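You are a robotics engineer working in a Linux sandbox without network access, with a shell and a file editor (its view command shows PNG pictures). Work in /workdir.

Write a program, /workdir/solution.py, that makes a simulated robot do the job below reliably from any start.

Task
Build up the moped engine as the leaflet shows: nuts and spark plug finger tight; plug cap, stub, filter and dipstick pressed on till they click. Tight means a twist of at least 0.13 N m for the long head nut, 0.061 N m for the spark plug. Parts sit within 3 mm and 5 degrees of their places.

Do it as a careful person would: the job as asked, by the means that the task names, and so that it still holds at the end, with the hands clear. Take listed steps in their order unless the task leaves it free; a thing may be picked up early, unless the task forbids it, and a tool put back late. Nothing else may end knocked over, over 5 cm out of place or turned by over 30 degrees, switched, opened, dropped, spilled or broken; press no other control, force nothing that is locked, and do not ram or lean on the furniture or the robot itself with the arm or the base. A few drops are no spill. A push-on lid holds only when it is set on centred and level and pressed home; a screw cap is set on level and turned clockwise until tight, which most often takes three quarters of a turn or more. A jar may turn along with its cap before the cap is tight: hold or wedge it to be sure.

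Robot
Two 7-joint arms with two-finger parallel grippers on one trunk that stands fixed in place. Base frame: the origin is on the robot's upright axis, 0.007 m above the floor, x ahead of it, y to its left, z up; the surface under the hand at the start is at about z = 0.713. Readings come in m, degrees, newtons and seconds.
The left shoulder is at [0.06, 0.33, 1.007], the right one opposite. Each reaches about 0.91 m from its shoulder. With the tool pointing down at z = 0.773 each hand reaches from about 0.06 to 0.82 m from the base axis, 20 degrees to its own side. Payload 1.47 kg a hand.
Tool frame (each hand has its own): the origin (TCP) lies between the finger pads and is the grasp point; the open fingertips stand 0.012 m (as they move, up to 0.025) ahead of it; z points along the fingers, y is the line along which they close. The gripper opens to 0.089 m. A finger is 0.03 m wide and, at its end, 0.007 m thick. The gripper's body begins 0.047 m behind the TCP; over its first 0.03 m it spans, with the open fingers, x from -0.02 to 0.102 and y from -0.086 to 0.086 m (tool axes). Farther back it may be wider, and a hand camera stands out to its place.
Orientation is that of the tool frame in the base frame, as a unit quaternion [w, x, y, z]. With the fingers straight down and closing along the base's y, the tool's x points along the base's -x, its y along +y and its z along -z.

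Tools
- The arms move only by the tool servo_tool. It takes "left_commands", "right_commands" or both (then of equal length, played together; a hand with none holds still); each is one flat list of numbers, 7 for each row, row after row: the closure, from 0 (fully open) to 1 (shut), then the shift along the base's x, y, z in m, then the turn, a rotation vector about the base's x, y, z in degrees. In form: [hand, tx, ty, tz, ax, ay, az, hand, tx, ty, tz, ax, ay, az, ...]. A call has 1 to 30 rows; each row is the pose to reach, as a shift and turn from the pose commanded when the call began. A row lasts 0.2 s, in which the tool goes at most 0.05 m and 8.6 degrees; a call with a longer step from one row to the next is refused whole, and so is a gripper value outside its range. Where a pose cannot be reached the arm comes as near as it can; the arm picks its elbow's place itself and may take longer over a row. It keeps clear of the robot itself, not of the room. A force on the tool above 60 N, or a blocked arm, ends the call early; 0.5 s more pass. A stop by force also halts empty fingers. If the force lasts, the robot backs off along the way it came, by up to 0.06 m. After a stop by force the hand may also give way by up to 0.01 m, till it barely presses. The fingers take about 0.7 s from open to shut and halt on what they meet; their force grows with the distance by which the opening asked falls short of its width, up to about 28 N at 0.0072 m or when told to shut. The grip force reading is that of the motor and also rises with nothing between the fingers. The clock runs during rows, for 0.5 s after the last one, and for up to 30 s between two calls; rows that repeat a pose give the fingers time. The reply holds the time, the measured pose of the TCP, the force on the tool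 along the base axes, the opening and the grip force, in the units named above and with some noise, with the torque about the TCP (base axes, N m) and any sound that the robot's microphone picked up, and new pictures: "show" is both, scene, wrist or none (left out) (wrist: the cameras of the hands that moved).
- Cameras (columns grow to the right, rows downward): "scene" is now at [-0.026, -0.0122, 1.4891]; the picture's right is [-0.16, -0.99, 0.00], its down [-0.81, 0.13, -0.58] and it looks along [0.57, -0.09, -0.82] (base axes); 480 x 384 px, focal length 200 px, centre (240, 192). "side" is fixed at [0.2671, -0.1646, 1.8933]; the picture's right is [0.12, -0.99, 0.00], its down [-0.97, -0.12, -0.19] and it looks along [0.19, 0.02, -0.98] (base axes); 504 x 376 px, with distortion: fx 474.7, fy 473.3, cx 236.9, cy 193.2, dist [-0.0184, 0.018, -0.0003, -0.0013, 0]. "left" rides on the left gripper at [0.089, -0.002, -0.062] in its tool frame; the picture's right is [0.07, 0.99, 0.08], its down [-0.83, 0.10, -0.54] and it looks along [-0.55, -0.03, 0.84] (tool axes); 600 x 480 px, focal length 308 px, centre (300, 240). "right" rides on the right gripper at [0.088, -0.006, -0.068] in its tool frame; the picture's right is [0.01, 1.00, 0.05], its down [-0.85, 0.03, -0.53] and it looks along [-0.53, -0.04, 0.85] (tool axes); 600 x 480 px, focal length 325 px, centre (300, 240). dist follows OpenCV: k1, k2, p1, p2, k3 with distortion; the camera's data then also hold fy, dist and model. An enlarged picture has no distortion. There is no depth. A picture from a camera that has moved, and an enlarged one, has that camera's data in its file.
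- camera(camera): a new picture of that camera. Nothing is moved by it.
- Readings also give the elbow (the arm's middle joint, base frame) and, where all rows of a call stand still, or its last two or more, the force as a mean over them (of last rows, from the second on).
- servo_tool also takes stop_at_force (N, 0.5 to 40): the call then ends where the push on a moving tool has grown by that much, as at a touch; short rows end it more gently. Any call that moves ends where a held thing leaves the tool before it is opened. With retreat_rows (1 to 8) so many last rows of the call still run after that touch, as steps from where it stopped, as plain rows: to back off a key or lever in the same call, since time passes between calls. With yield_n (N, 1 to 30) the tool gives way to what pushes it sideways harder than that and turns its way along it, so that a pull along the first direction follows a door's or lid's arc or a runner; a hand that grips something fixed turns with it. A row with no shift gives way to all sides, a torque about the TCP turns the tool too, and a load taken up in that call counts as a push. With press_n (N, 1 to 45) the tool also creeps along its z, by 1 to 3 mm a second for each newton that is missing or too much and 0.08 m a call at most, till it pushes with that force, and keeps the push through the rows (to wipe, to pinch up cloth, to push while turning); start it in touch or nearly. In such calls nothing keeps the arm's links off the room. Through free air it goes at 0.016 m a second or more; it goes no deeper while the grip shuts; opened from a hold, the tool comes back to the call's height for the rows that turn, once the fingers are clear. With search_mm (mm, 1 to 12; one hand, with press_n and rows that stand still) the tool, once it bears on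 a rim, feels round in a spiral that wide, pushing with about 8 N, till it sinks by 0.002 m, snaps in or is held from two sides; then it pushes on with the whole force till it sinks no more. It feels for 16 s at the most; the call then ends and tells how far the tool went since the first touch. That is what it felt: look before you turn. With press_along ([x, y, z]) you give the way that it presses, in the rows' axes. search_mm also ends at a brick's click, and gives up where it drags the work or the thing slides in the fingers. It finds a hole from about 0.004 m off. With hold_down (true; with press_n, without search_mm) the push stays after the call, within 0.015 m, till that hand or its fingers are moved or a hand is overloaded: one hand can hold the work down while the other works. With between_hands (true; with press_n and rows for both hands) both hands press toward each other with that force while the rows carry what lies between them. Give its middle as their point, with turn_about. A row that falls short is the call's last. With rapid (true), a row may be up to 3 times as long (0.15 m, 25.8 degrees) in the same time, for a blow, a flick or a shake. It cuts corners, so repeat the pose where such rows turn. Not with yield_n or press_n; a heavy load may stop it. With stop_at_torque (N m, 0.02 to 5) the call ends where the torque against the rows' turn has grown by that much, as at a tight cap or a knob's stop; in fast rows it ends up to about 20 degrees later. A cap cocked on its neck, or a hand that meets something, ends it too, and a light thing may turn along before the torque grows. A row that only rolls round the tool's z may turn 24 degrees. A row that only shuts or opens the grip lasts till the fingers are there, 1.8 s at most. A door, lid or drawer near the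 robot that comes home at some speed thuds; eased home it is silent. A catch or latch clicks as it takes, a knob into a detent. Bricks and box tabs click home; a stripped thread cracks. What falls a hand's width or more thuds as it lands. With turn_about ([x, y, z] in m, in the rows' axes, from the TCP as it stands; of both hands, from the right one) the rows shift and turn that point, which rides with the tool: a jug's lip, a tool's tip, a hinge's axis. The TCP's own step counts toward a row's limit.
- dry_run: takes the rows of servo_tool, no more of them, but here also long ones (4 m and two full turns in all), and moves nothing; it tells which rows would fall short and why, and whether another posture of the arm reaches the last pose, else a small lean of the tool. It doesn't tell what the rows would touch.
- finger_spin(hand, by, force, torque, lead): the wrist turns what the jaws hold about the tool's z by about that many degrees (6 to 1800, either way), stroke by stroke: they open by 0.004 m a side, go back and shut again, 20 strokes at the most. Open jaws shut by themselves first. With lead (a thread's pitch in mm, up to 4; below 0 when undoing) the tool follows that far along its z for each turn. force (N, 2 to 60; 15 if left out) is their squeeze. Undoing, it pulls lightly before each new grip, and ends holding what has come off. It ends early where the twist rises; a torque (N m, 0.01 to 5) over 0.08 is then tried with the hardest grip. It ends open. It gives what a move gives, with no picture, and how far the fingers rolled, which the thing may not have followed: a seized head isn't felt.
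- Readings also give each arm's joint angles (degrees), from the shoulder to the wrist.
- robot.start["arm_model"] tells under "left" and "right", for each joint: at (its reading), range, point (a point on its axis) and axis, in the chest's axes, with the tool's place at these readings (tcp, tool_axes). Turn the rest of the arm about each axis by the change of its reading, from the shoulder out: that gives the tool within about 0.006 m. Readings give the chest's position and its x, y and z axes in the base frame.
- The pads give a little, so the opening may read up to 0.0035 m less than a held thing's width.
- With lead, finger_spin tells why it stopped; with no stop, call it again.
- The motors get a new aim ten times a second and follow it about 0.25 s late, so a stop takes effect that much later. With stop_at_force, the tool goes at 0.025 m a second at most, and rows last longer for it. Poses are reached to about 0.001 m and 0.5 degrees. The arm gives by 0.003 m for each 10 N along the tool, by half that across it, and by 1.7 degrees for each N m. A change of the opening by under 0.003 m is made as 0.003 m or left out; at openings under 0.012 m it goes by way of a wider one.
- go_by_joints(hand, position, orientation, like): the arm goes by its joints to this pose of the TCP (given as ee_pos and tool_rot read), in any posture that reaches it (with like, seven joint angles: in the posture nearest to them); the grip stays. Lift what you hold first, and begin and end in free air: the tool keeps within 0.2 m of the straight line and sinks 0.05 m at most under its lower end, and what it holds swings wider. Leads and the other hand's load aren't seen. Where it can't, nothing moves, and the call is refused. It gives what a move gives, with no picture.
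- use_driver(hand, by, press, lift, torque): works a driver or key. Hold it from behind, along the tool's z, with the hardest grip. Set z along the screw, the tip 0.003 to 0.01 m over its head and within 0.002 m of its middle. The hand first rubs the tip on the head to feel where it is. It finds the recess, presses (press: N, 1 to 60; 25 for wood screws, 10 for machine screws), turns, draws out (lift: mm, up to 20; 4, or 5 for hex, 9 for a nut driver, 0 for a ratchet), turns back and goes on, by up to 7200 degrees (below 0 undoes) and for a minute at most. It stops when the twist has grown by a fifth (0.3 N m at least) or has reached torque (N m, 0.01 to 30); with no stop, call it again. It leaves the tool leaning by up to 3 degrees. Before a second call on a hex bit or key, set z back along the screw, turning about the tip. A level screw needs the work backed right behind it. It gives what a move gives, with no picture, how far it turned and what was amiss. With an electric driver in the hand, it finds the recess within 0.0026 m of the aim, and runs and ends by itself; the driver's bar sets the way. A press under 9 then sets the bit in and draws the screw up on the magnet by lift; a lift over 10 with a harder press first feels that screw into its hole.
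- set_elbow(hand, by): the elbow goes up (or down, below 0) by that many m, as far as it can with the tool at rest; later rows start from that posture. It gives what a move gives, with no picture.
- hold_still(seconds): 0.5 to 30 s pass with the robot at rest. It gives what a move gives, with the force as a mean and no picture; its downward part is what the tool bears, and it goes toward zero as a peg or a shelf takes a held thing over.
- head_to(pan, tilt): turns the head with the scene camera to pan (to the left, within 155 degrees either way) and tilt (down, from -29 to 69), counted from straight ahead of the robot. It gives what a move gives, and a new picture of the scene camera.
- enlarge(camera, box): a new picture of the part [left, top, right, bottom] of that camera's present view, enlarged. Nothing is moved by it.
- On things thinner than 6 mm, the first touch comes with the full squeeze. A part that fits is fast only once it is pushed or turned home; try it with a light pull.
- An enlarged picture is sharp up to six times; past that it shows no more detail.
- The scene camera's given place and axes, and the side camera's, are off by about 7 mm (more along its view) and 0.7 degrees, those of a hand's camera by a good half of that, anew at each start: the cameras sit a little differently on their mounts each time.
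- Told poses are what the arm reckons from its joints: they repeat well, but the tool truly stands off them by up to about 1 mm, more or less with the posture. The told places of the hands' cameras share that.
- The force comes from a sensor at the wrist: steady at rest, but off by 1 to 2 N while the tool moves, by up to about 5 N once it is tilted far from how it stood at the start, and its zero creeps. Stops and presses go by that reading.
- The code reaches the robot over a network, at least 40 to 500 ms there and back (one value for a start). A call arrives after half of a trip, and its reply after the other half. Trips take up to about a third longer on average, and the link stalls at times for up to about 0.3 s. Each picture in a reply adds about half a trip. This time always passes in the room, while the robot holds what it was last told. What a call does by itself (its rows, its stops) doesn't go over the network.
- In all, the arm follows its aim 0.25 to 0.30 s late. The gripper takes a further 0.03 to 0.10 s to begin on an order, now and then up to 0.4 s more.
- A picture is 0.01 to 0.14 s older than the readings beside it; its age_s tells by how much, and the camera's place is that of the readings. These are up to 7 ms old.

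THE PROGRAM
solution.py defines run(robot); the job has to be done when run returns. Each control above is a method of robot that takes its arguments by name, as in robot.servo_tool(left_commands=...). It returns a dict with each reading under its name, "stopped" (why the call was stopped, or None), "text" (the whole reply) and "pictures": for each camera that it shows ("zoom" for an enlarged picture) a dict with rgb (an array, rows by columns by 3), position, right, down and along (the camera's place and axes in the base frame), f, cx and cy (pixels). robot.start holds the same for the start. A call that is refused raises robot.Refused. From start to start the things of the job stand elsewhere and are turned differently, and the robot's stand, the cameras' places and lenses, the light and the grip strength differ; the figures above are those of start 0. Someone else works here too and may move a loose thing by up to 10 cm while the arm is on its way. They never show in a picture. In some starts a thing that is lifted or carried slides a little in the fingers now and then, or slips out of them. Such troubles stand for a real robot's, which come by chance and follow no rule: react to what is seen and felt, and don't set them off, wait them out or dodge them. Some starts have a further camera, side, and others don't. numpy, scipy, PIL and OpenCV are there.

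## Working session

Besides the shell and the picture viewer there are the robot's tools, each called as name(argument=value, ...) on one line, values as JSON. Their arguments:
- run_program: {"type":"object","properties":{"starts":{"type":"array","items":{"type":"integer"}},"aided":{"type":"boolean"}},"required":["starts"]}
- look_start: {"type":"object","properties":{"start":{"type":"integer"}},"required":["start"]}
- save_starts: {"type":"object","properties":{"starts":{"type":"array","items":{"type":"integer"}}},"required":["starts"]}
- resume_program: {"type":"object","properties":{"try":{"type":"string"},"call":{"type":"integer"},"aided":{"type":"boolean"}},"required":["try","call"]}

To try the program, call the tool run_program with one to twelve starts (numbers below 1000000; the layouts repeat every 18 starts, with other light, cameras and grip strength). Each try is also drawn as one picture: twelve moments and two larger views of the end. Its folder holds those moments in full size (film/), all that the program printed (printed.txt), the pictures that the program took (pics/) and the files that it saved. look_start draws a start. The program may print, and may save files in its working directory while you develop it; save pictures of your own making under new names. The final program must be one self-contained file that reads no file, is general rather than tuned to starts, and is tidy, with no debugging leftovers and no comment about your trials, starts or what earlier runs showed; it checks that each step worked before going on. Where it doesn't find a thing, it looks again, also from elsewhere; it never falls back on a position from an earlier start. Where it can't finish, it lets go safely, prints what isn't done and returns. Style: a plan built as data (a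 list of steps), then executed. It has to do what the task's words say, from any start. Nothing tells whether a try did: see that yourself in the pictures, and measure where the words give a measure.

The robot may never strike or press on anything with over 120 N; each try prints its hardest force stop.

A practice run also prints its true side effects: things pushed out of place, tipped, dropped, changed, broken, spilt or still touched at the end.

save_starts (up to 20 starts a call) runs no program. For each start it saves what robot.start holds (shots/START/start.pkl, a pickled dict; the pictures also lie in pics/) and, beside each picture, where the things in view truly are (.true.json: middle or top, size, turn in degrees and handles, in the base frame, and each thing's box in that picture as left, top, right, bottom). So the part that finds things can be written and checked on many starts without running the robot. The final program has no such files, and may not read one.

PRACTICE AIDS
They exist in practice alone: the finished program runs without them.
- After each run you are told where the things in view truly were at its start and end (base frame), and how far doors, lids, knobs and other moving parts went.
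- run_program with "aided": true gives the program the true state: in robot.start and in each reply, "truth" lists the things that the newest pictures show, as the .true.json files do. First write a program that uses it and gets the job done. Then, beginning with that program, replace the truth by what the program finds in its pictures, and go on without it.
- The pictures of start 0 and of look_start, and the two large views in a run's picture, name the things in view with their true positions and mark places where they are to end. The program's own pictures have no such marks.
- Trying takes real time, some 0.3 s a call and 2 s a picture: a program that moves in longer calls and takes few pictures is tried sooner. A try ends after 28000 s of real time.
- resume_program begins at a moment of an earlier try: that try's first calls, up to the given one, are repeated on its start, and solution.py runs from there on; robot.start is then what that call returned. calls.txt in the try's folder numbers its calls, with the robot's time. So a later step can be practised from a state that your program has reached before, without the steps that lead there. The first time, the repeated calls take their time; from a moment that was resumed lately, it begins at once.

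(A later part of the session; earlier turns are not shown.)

View /workdir/tmp/a.png

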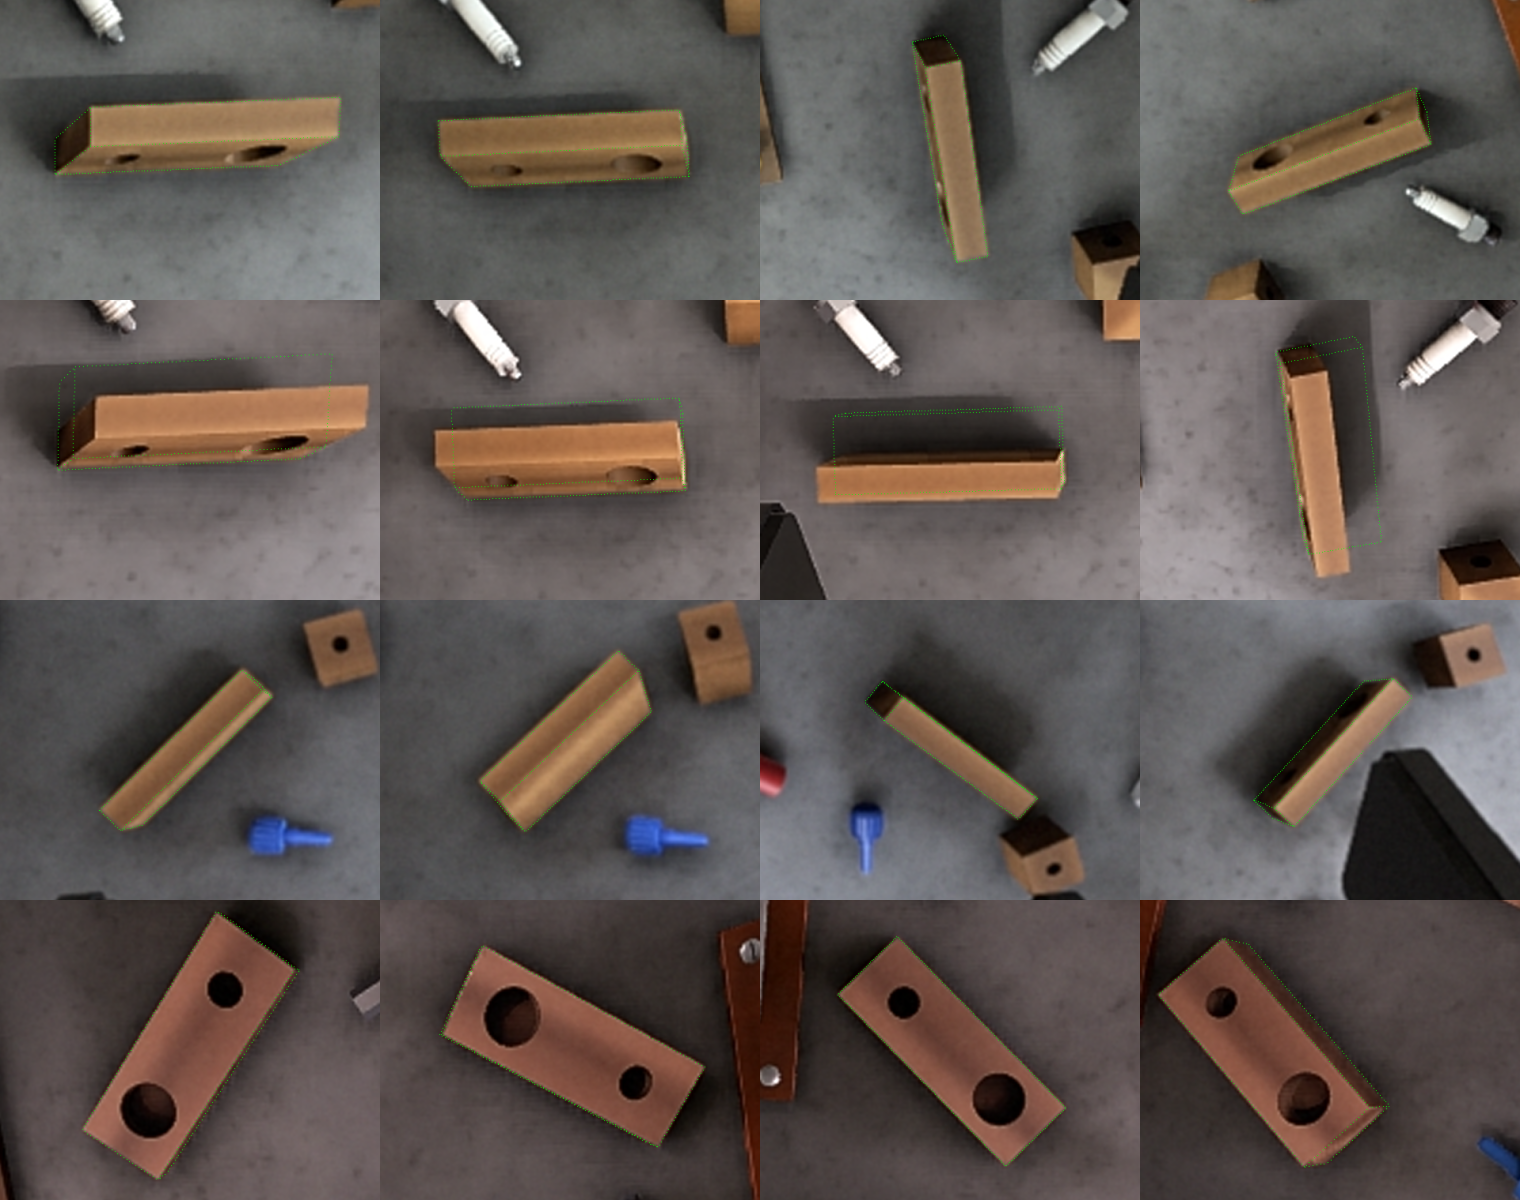

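```bash
cd /workdir && ls src dev && cat src/50_bench.py
```

```text
dev:
base0.py
br.sh
build.py
cal0.py
fake.py
fitparts.py
harness.py
kin0.py
lg.sh
load.py
m_drop.py
m_drop2.py
m_drop3.py
m_first.py
m_gask.py
m_hand.py
m_leaf.py
m_nut.py
m_pinch.py
m_round.py
m_servo.py
m_survey.py
m_tip.py
m_x.py
mkstate.py
moved.py
notes.py
off.py
par.sh
shapefit.py
sheet.py
show.py
spy.sh
st.sh
state.py
sum.sh
sv.py
t_base.py
t_find.py
t_flip.py
t_gask.py
t_kit.py
t_leads.py
t_leaf.py
t_lean.py
t_map.py
t_mem.py
t_one.py
t_pat.py
t_plan.py
t_rekit.py
t_room.py
t_size.py
t_tipfit.py
t_tumble.py
t_up.py
t_wood.py
t_x.py
tip.py
truth.py
two.sh
x_survey.py

src:
10_geometry.py
20_shapes.py
30_views.py
35_fitting.py
40_parts.py
50_bench.py
60_body.py
70_arm.py
80_plan.py
90_job.py
# ---------------------------------------------------------------- finding things on the bench

SHOULDER, EASY_REACH, REACH = (0.06, 0.33), 0.66, 0.84


def stretch(points):
    """How far the points are from the nearer shoulder, as seen from above."""
    return np.hypot(points[..., 0] - SHOULDER[0], abs(points[..., 1]) - SHOULDER[1])


def ranked(fits):
    return sorted(fits, key=lambda fit: -fit.score)


def stride(shape):
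    """How far apart the places may be at which a shape is tried."""
    return np.clip(shape.radius / 25, 1.2 * MM, 2.4 * MM)


def distinct(shape, fits, known):
    """The fits that lie neither in a known thing nor in a better fit, the likeliest first."""
    kept = []
    for fit in ranked(fits):
        thing = Thing(shape, fit.pose)
        if not any(map(thing.lies_in, known)) and all(thing.distance([apply(other.pose, shape.middle)]) > 4 * MM
                                                      for other in kept):
            kept.append(fit)
    return kept


def clearest(views, points, screens, count):
    """The views that show most of the points, and largest."""
    shares = [v.sees(points, screens).mean() ** 2 / v.pixel_size(points.mean(0)) for v in views]
    return [views[k] for k in np.argsort(shares)[::-1][:count] if shares[k] > 0]


def tinted(tones, hue, width=24):
    """Where tones are of that hue (degrees), or without colour if there is none."""
    chroma = tones[..., 1] + 1j * tones[..., 2]
    if hue is None:
        return abs(chroma) < 0.2
    return (abs(chroma) > 0.14) & (abs(np.angle(chroma / np.exp(1j * np.radians(hue)), deg=True)) < width)


def footprint(corners):
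    """A filter that answers best to a patch which has just the corners' outline."""
    half = int(abs(corners[:, :2]).max()) + 10
    patch = np.zeros((2 * half + 1,) * 2, np.float32)
    cv2.fillConvexPoly(patch, cv2.convexHull((corners[:, :2] + half).round().astype(np.int32)), 1)
    return (cv2.GaussianBlur(patch, (0, 0), 1.2) - 0.5 * cv2.GaussianBlur(patch, (0, 0), 5)) / patch.sum()


class Bench:
    """The table and what is known to stand on it."""

    def __init__(self):
        self.table = self.walls = self.engine = self.surveyed = self.leaflet = self.size = None
        self.parts, self.mounted, self.unexplored, self.shapes, self.sightings = [], [], [], {}, {}
        self.stand, self.racks, self.clicked = Thing(Shape(**STAND, size=MM), np.eye(4)), [], False

    def find_table(self, overview, views=()):
        """Finds the table, which has a wall at its back and one at its left: roughly, or finely with hand views."""
        top = Shape(**TABLE, size=MM)
        poses = [shift(0.62, 0, self.height if views else 0.72) @ turn(Z, yaw) for yaw in np.arange(-18, 19, 1.5)]
        fit = search(top, poses, grid(0.28, 0.01), [overview], 8 * MM, count=200)[0]
        fit = refine(top, fit.pose, [overview], (20, 20, 0 if views else 8, 0, 0, 3), 25 * MM, self.things(), count=900)
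        if views:
            poses = [fit.pose @ turn(Z, by) for by in np.arange(-3, 3.1, 0.3)]
            fit = search(top, poses, grid(0.04, 0.003), views, 2.5 * MM, self.things(), 300)[0]
            fit = refine(top, fit.pose, views, (5, 5, 0, 0, 0, 1), 5 * MM, self.things(), count=900)
        self.table_score = fit.score  #D
        if fit.score < 0.2:
            raise Trouble("the table is not in view")
        self.table, self.walls = Thing(top, fit.pose), Thing(Shape(**WALLS, size=MM), fit.pose)

    def keep_above(self, height):
        """Has the hands stay that far (mm) above the table, on which unknown things stand."""
        self.unexplored = [Thing(Shape(bulk=[block(700, 1200, 0, height)], size=MM), self.table.pose)]

    def keep_off(self, spots, top):
        """Has the hands stay off these spots, at one of which they have met something unseen."""
        post = Shape(bulk=[block(8, 8, -30, 0)], size=MM)
        self.unexplored += [Thing(post, shift(*spot[:2], top)) for spot in spots]

    @property
    def height(self):
        return self.table.pose[2, 3]

    def things(self, *but):
        return [t for t in (self.engine, self.leaflet, *self.parts) if t and t not in but]

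    @property
    def fixtures(self):
        """The things that nobody moves and that cannot have been mistaken."""
        return [self.engine, self.leaflet, *self.mounted]

    def all_of(self, kind):
        return [part for part in self.parts if part.kind is kind]

    def hidden_share(self, part, eye):
        points = apply(part.pose, part.shape.corners[::5])
        return np.any([thing.hides(points, eye, -MM) for thing in self.things(part)], 0).mean()

    def crowding(self, group, but=()):
        """For each of the balls, the share of its room that something takes: 0 if none, from 1 on in touch."""
        flat = group.reshape(-1, 5)
        reach, gaps = flat[:, 3] + flat[:, 4], flat[:, 4].copy()
        for thing in filter(None, [self.table, self.walls, self.stand, *self.unexplored, *self.things(*but)]):
            near = np.flatnonzero(norm(flat[:, :3] - thing.middle, axis=1) < thing.shape.radius + reach)
            gaps[near] = np.minimum(gaps[near], thing.distance(flat[near, :3]) - flat[near, 3])
        return (1 - gaps / flat[:, 4]).reshape(group.shape[:-1])

    def cells(self, step):
        """A grid over the table's top."""
        x, y, _ = self.table.shape.corners.max(0)
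        return apply(self.table.pose, np.mgrid[-x:x:step, -y:y:step, :1][..., 0].transpose(1, 2, 0))

    def tops(self, spots):
        """The spots, let down from above onto the engine, a rack or the table."""
        levels = self.height + np.arange(210, -0.5, -0.5) * self.size
        columns = np.multiply(spots, (1, 1, 0))[:, None] + levels[:, None] * Z
        solid = np.tile(levels == levels[-1], (len(spots), 1))
        for thing in (self.engine, *self.mounted, *self.racks):
            near = norm((spots - thing.middle)[:, :2], axis=1) < thing.shape.radius
            solid[near] |= thing.distance(columns[near].reshape(-1, 3)).reshape(-1, len(levels)) < 0.25 * MM
        return columns[np.arange(len(spots)), solid.argmax(1)]

    def room(self, spots, part):
        """How much room a part has at the spots; less where a hand gets to it with difficulty."""
        gaps = [thing.distance(spots) for thing in self.things(part) + self.racks]
        return np.min([*gaps, self.walls.distance(spots) - 0.1], 0) - np.maximum(stretch(spots) - EASY_REACH, 0)

    def free_places(self, part, rest):
        """Poses in which the part rests as in the given one, turned all ways, on bare spots of the table."""
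        spots = self.cells(0.06)[2:-3, 3:-1].reshape(-1, 3)
        spots = spots[stretch(spots) < EASY_REACH + 0.04]
        room = np.minimum(self.room(spots, part) - part.shape.radius, 0.06)
        merit = room - 0.1 * norm(spots[:, :2] - (0.45, 0), axis=1)
        return np.array([shift(spot) @ turn(Z, yaw) @ resting(part.shape, rest)
                         for spot in spots[np.argsort(-merit)[:14]] for yaw in range(0, 360, 30)])

    def lanes(self, part):
        """Ways to drag a part out from what it lies against, a flat one by its lower rim, and how cramped they are."""
        rim = apply(part.pose, self.size * disc(*part.kind.face, 12))
        start = np.r_[(rim[rim[:, 2].argmin()] if part.is_flat else part.middle)[:2], self.height]
        pulls = disc(0.05, 0, 18)
        room = np.mean([self.room(part.middle + share * pulls, part) for share in (0.2, 0.5, 1)], 0)
        costs = 100 * (room.max() - room + self.table.distance(start + 2 * pulls))
        return np.array([[shift(start), shift(start + pull)] for pull in pulls]), costs

    def ground(self, view):
        """The tones that the bare table has in a view."""
        if view.ground is None:
            cells = self.cells(0.015).reshape(-1, 3)
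            bare = view.project(cells[view.sees(cells, [self.engine, self.leaflet])])
            view.ground = np.median(tones_of(sample(view.smooth, bare) if len(bare) > 9 else view.smooth[0]), 0)
        return view.ground

    def tones(self, view, colours):
        return tones_of(colours) - self.ground(view)

    def find_engine(self, views, spots):
        """Finds the engine, and by it the table's height and the size of the kit."""
        levels = self.height + np.arange(-30, 30) * MM
        over = spots[:, 2] - levels[:, None]
        level = levels[np.argmax(np.sum(abs(over) < 2.5 * MM, 1) - np.sum(abs(over + 15 * MM) < 11 * MM, 1))]
        found = []
        for size, tile in itertools.product((0.965, 1.03), grid(0.16, 0.16)):
            centre = np.r_[apply(self.table.pose, tile)[:2], level]
            poses = [shift(centre) @ turn(Z, heading(self.table.pose[:, 0]) + yaw) for yaw in range(-110, -69, 5)]
            near = clearest(views, centre + grid(0.1, 0.05) + 0.08 * Z, (), 4)
            if near:
                found.append((search(Shape(**ENGINE, size=size * MM), poses, grid(0.08, 0.005), near, 2.5 * MM,
                                     count=150)[0], size))
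        fits = []
        for fit, size in sorted(found, key=lambda f: -f[0].score)[:3]:
            near = clearest(views, apply(fit.pose, Shape(**ENGINE, size=MM).corners[::9]), (), 8)
            for reach in (6 * MM, 4 * MM, 2.5 * MM):
                fit = refine(Shape(**ENGINE, size=size * MM), fit.pose, near, (5, 5, 4, 0, 0, 3), reach, growth=0.03,
                             count=600)
                size *= fit.growth
            fits.append(fit._replace(growth=size))
        fit = ranked(fits)[0]
        if fit.score < 0.35:
            raise Trouble("the engine is not in view")
        self.size, self.surveyed = fit.growth * MM, fit.pose
        self.engine = Thing(Shape(**ENGINE, size=self.size), fit.pose)
        self.table.pose = shift(Z * (fit.pose[2, 3] - self.height)) @ self.table.pose

    def lift(self, by):
        for thing in (self.table, self.engine, self.leaflet):
            thing.pose = raised(thing.pose, by)
        self.surveyed = self.engine.pose

    def height_error(self, views):
        """How much higher than it is the engine appears in these views."""
        engine = self.engine
        near = clearest(views, apply(engine.pose, engine.shape.corners[::9]), (), 8)
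        return (refine(engine.shape, engine.pose, near, (3, 3, 3, 0, 0, 1), 4 * MM, count=600).pose - engine.pose)[2, 3]

    def find_leaflet(self, overview, views):
        plain = [overview.without_print(0.03)] + [view.without_print(0.08) for view in views]
        poses = [shift(0.78, 0, self.height) @ turn(Z, yaw) for yaw in range(-20, 21, 2)]
        fits = []
        for size in np.arange(0.9, 1.12, 0.04) * MM:
            shape = Shape(**LEAFLET, size=size)
            fit = search(shape, poses, grid(0.3, 0.01), plain[:1], 7 * MM, count=200)[0]
            near = plain[:1] + clearest(plain[1:], apply(fit.pose, grid(0.22, 0.02, [Y])), [self.engine], 6)
            fit = search(shape, [fit.pose @ turn(Z, yaw) for yaw in range(-4, 5, 2)], grid(0.05, 0.004), near, 4 * MM,
                         [self.engine], 200)[0]
            fit = refine(shape, fit.pose, near, (15, 15, 0, 0, 1, 3), 12 * MM, [self.engine], growth=0.02)
            fits.append(fit._replace(growth=size * fit.growth))
        fit = ranked(fits)[0]
        self.leaflet = Thing(Shape(**LEAFLET, size=fit.growth), fit.pose)

    def shape(self, kind):
        if kind.name not in self.shapes:
            self.shapes[kind.name] = Shape(**kind.drawing, size=self.size)
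        return self.shapes[kind.name]

    def mosaic(self, views, cells, screens):
        """The mean of the tones that the views show at the cells, leaving out the screens."""
        total, weights = 0, 0.1
        for view in views:
            free = cv2.distanceTransform(np.pad(1 - view.cover(view.screens + screens), 1), cv2.DIST_L2, 3)
            weight = view.flatten((free[1:-1, 1:-1] - 2).clip(0, 15) / 15, cells)
            weight *= (cells - view.eye) @ view.camera[:3, 2] > 0
            total += view.flatten(self.tones(view, view.smooth), cells) * weight[..., None]
            weights += weight
        return total / weights[..., None]

    def hints(self, kind, rest, views, screens):
        """Places that suggest such a thing, the best first: by its ring if it stands, else as a patch."""
        shape, step = self.shape(kind), 1.5 * MM
        ringed = kind.ring and rest[2, 2] > 0.999
        cells = self.cells(step) + Z * apply(rest, self.size * kind.ring[1] * Z if ringed else shape.middle)
        tones = self.mosaic(views, cells, screens)
        if ringed:
            v, u = np.mgrid[-20:21, -20:21]
            ring = np.exp(-(np.hypot(u, v) - self.size * kind.ring[0] / step) ** 2 + 2j * np.arctan2(v, u))
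            field = edge_field(tones, 0.06) / abs(ring).sum()
            lure = cv2.filter2D(field[..., 0], -1, ring.real) + cv2.filter2D(field[..., 1], -1, ring.imag)
        else:
            lure = tinted(tones, kind.hue).astype(np.float32)
            if kind.hue is None:
                brush = cv2.getStructuringElement(cv2.MORPH_ELLIPSE, (45, 45) if kind is FILTER else (15, 15))
                light, dark = (cv2.morphologyEx(sign * tones[..., 0], cv2.MORPH_TOPHAT, brush) for sign in (1, -1))
                lure = np.maximum(light, 0.5 * dark) * (0.3 + 0.7 * lure)
            stamps = [footprint(apply(turn(Z, yaw) @ rest, shape.corners) / step) for yaw in range(0, 180, 12)]
            lure = np.max([cv2.filter2D(np.pad(lure[4:-4, 4:-4], 4), -1, stamp) for stamp in stamps], 0)
        for thing in screens:
            margin = 12 * MM if thing is self.leaflet else 3 * MM
            near = norm(cells - thing.middle, axis=2) < thing.shape.radius + margin
            lure[near] *= thing.distance(cells[near]) > margin
        peaks = (lure == ndimage.maximum_filter(lure, int(min(1.6 * shape.radius, 0.05) / step))) & (lure > 0.01)
        peaks &= stretch(cells) < REACH
        peaks[-16:] = peaks[:, -16:] = False
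        return cells[peaks][np.argsort(-lure[peaks])]

    def by_level(self, shape, fit):
        """The fit, marked down if the thing would be sunk in the table."""
        corners = apply(fit.pose, shape.corners)
        over_table = self.table.distance(corners * (1, 1, 0) + self.height * Z) < MM
        sunk = self.height - corners[over_table, 2].min(initial=np.inf)
        return fit._replace(score=fit.score * np.interp(sunk / MM, (3, 12), (1, 0.5)))

    def by_colour(self, kind, fit, views, screens):
        """The fit, marked down if little of the thing's face has the colour that it should have."""
        if kind is FILTER and fit.pose[2, 2] < 0.5:
            return fit
        face = apply(fit.pose, self.size * disc(*kind.face, 12))
        tones = np.vstack([self.tones(v, sample(v.smooth, v.project(face[v.sees(face, screens)]))) for v in views])
        may_be_shaded = is_casting(kind) and fit.pose[2, 2] < 0.5
        lit = may_be_shaded | (tones[:, 0] + 0.6 * norm(tones[:, 1:], axis=1) > -0.4)
        return fit._replace(score=fit.score * min(1, 2 * np.sum(lit & tinted(tones, kind.hue)) / max(len(tones), 1)))

    def polish(self, kind, fits, views, screens, slack):
        """The best of these rough fits once they are refined."""
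        shape = self.shape(kind)
        for count, kept in [(120, len(fits))] + [(400, 3), (400, 1)] * is_casting(kind):
            fits = [refine(shape, fit.pose, views, slack, 2 * stride(shape), screens, count=count)
                    for fit in ranked(fits)[:kept]]
            fits = [self.by_colour(kind, self.by_level(shape, fit), views, screens) for fit in fits]
        return ranked(fits)[0]

    def recognise(self, kind, place, views, rests, reach, screens, slack):
        """The best fit of such a thing within reach of a place, resting in one of these ways and turned any way."""
        shape, fits = self.shape(kind), []
        for rest in rests:
            yaws = np.arange(0, 360 if abs(rest[2, 2]) < 0.999 else kind.period + 1e-3, min(0.3 / shape.radius, 12))
            poses = [shift(*place[:2], self.height) @ turn(Z, yaw) @ rest for yaw in yaws]
            fits += search(shape, poses, grid(reach, stride(shape)), views[:4], 0.7 * stride(shape), screens, 70)[:4]
        return self.polish(kind, ranked(fits)[:3 + len(rests)], views, screens, slack)

    def leaning(self, kind, near, views):
        """The best fit of such a thing near a pose, if it leans against something or hangs over the table's edge."""
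        shape, fits = self.shape(kind), []
        spot = shift(*apply(near, shape.middle)[:2], self.height)
        poses = [spot @ resting(shape, turn(axis, by) @ near)
                 for axis in near[:3, :3].T if abs(axis[2]) < 0.8 for by in range(-48, 49, 6)]
        for levels in (range(-3, 13, 3), range(-24, -3, 3)):
            offsets = np.concatenate([grid(shape.radius / 2, stride(shape)) + z * MM * Z for z in levels])
            fits += search(shape, poses, offsets, views, 0.7 * stride(shape), self.fixtures, 100)[:6]
        return self.polish(kind, fits, views, self.fixtures, (3, 3, 2, 4, 4, 8))

    def find(self, kind, views, count, known):
        """Fits of things of that kind, apart from the known things, the likeliest first."""
        shape, fits = self.shape(kind), []
        for turned, support in [(turned, level) for tilt, level in kind.rests for turned in attitudes(kind, tilt)]:
            if sum(fit.score > 0.4 for fit in fits) >= count:
                break
            rest = resting(shape, turned, support * MM)
            reach = 4 * MM if kind.ring and rest[2, 2] > 0.999 else min(shape.radius / 2, 25 * MM)
            taken = [thing for thing in known if not (support and thing.is_rack)]
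            for place in self.hints(kind, rest, views, taken)[:2 * count + 6]:
                near = clearest(views, place + grid(shape.radius, shape.radius), known, 6)
                if near:
                    fit = self.recognise(kind, place, near, [rest], reach, known, (3, 3, 1, 0, 0, 8))
                    fit.pose[2, 3] = self.height + rest[2, 3]
                    fits += distinct(shape, [fit], known)
        return distinct(shape, fits, known)

    def find_on_tops(self, kind, views, known):
        """Fits of things of that kind that have come to rest on a rack or on the engine."""
        shape, spots, fits = self.shape(kind), self.tops(self.cells(0.024).reshape(-1, 3)), []
        for spot in spots[spots[:, 2] > self.height + 2 * MM]:
            near = clearest(views, spot + grid(0.01, 0.01) + 8 * MM * Z, known, 4)
            if near:
                rests = [resting(shape, turned, spot[2] - self.height) for turned in attitudes(kind)]
                fits.append(self.recognise(kind, spot, near, rests, 18 * MM, known, (3, 3, 1, 0, 0, 8)))
        return distinct(shape, fits, known)

    def implied(self, kind, views):
        """Poses that follow from others: the washers' from their board; at first, the gasket rest's from its load."""
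        if kind is WASHER:
            pegs = [board.pose @ shift(np.multiply((*peg, PEG_TOP), self.size))
                    for board in self.all_of(PEG_BOARD) for peg in PEGS]
            return sorted(pegs, key=lambda T: -likeness(self.shape(kind), T, views, self.fixtures))
        load = [part.middle[:2] for part in self.parts if kind is GASKET_REST and part.is_flat and not self.racks]
        return [shift(*(a + b) / 2, self.height) @ turn(Z, heading(a - b) + 90)
                for a, b in itertools.combinations(load, 2)]

    def find_kit(self, views):
        """Finds anew all the things that are loose on the table."""
        self.parts = list(self.mounted)
        for kind, count in KIT:
            count -= len(self.all_of(kind))
            poses = (self.implied(kind, views)
                     or [fit.pose for fit in self.find(kind, views, count, self.things()) if fit.score > 0.24])
            self.parts += [Thing(self.shape(kind), T, kind) for T in poses[:count]]
        self.racks = [part for part in self.parts if part.is_rack]

    def confirm(self, part):
        """Takes in a part that was seen from close by, and forgets the loose things that were thought to be there."""
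        others = [other for other in self.parts if other is not part]
        self.parts = [part] + [other for other in others if other in self.mounted or not part.lies_in(other)]

    def sight_engine(self, view, hand):
        """Corrects the place of the engine, with all that is on it, to where that hand last saw it from above."""
        drawing = {key: list(group) for key, group in ENGINE.items()}
        for part in self.mounted:
            inside = inv(self.engine.pose) @ part.pose
            for key, group in drawing.items():
                group += [apply(inside, solid * self.size) / self.size for solid in part.kind.drawing.get(key, ())]
        shape, screens = Shape(**drawing, size=self.size), self.things(self.engine, *self.mounted)
        sight = view.rays(view.size[None] / 2)[0]
        axes = Rotation.align_vectors(sight, Z)[0].as_matrix()
        fit = search(shape, [self.surveyed], grid(4 * MM, 0.5 * MM, axes.T[:2]), [view], 0.5 * MM, screens, 2000)[0]
        fit = refine(shape, fit.pose, [view], (1, 1, 0.3, 0, 0, 0), MM, screens, axes, count=4000)
        note("engine", Thing(shape, self.surveyed), fit, [view], screens=screens)  #D
        if fit.score > 0.3 and angle(sight, -Z) < 68:
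            self.sightings[hand] = fit.pose
        change = self.sightings.get(hand, self.surveyed) @ inv(self.engine.pose)
        for thing in (self.engine, *self.mounted):
            thing.pose = change @ thing.pose
```

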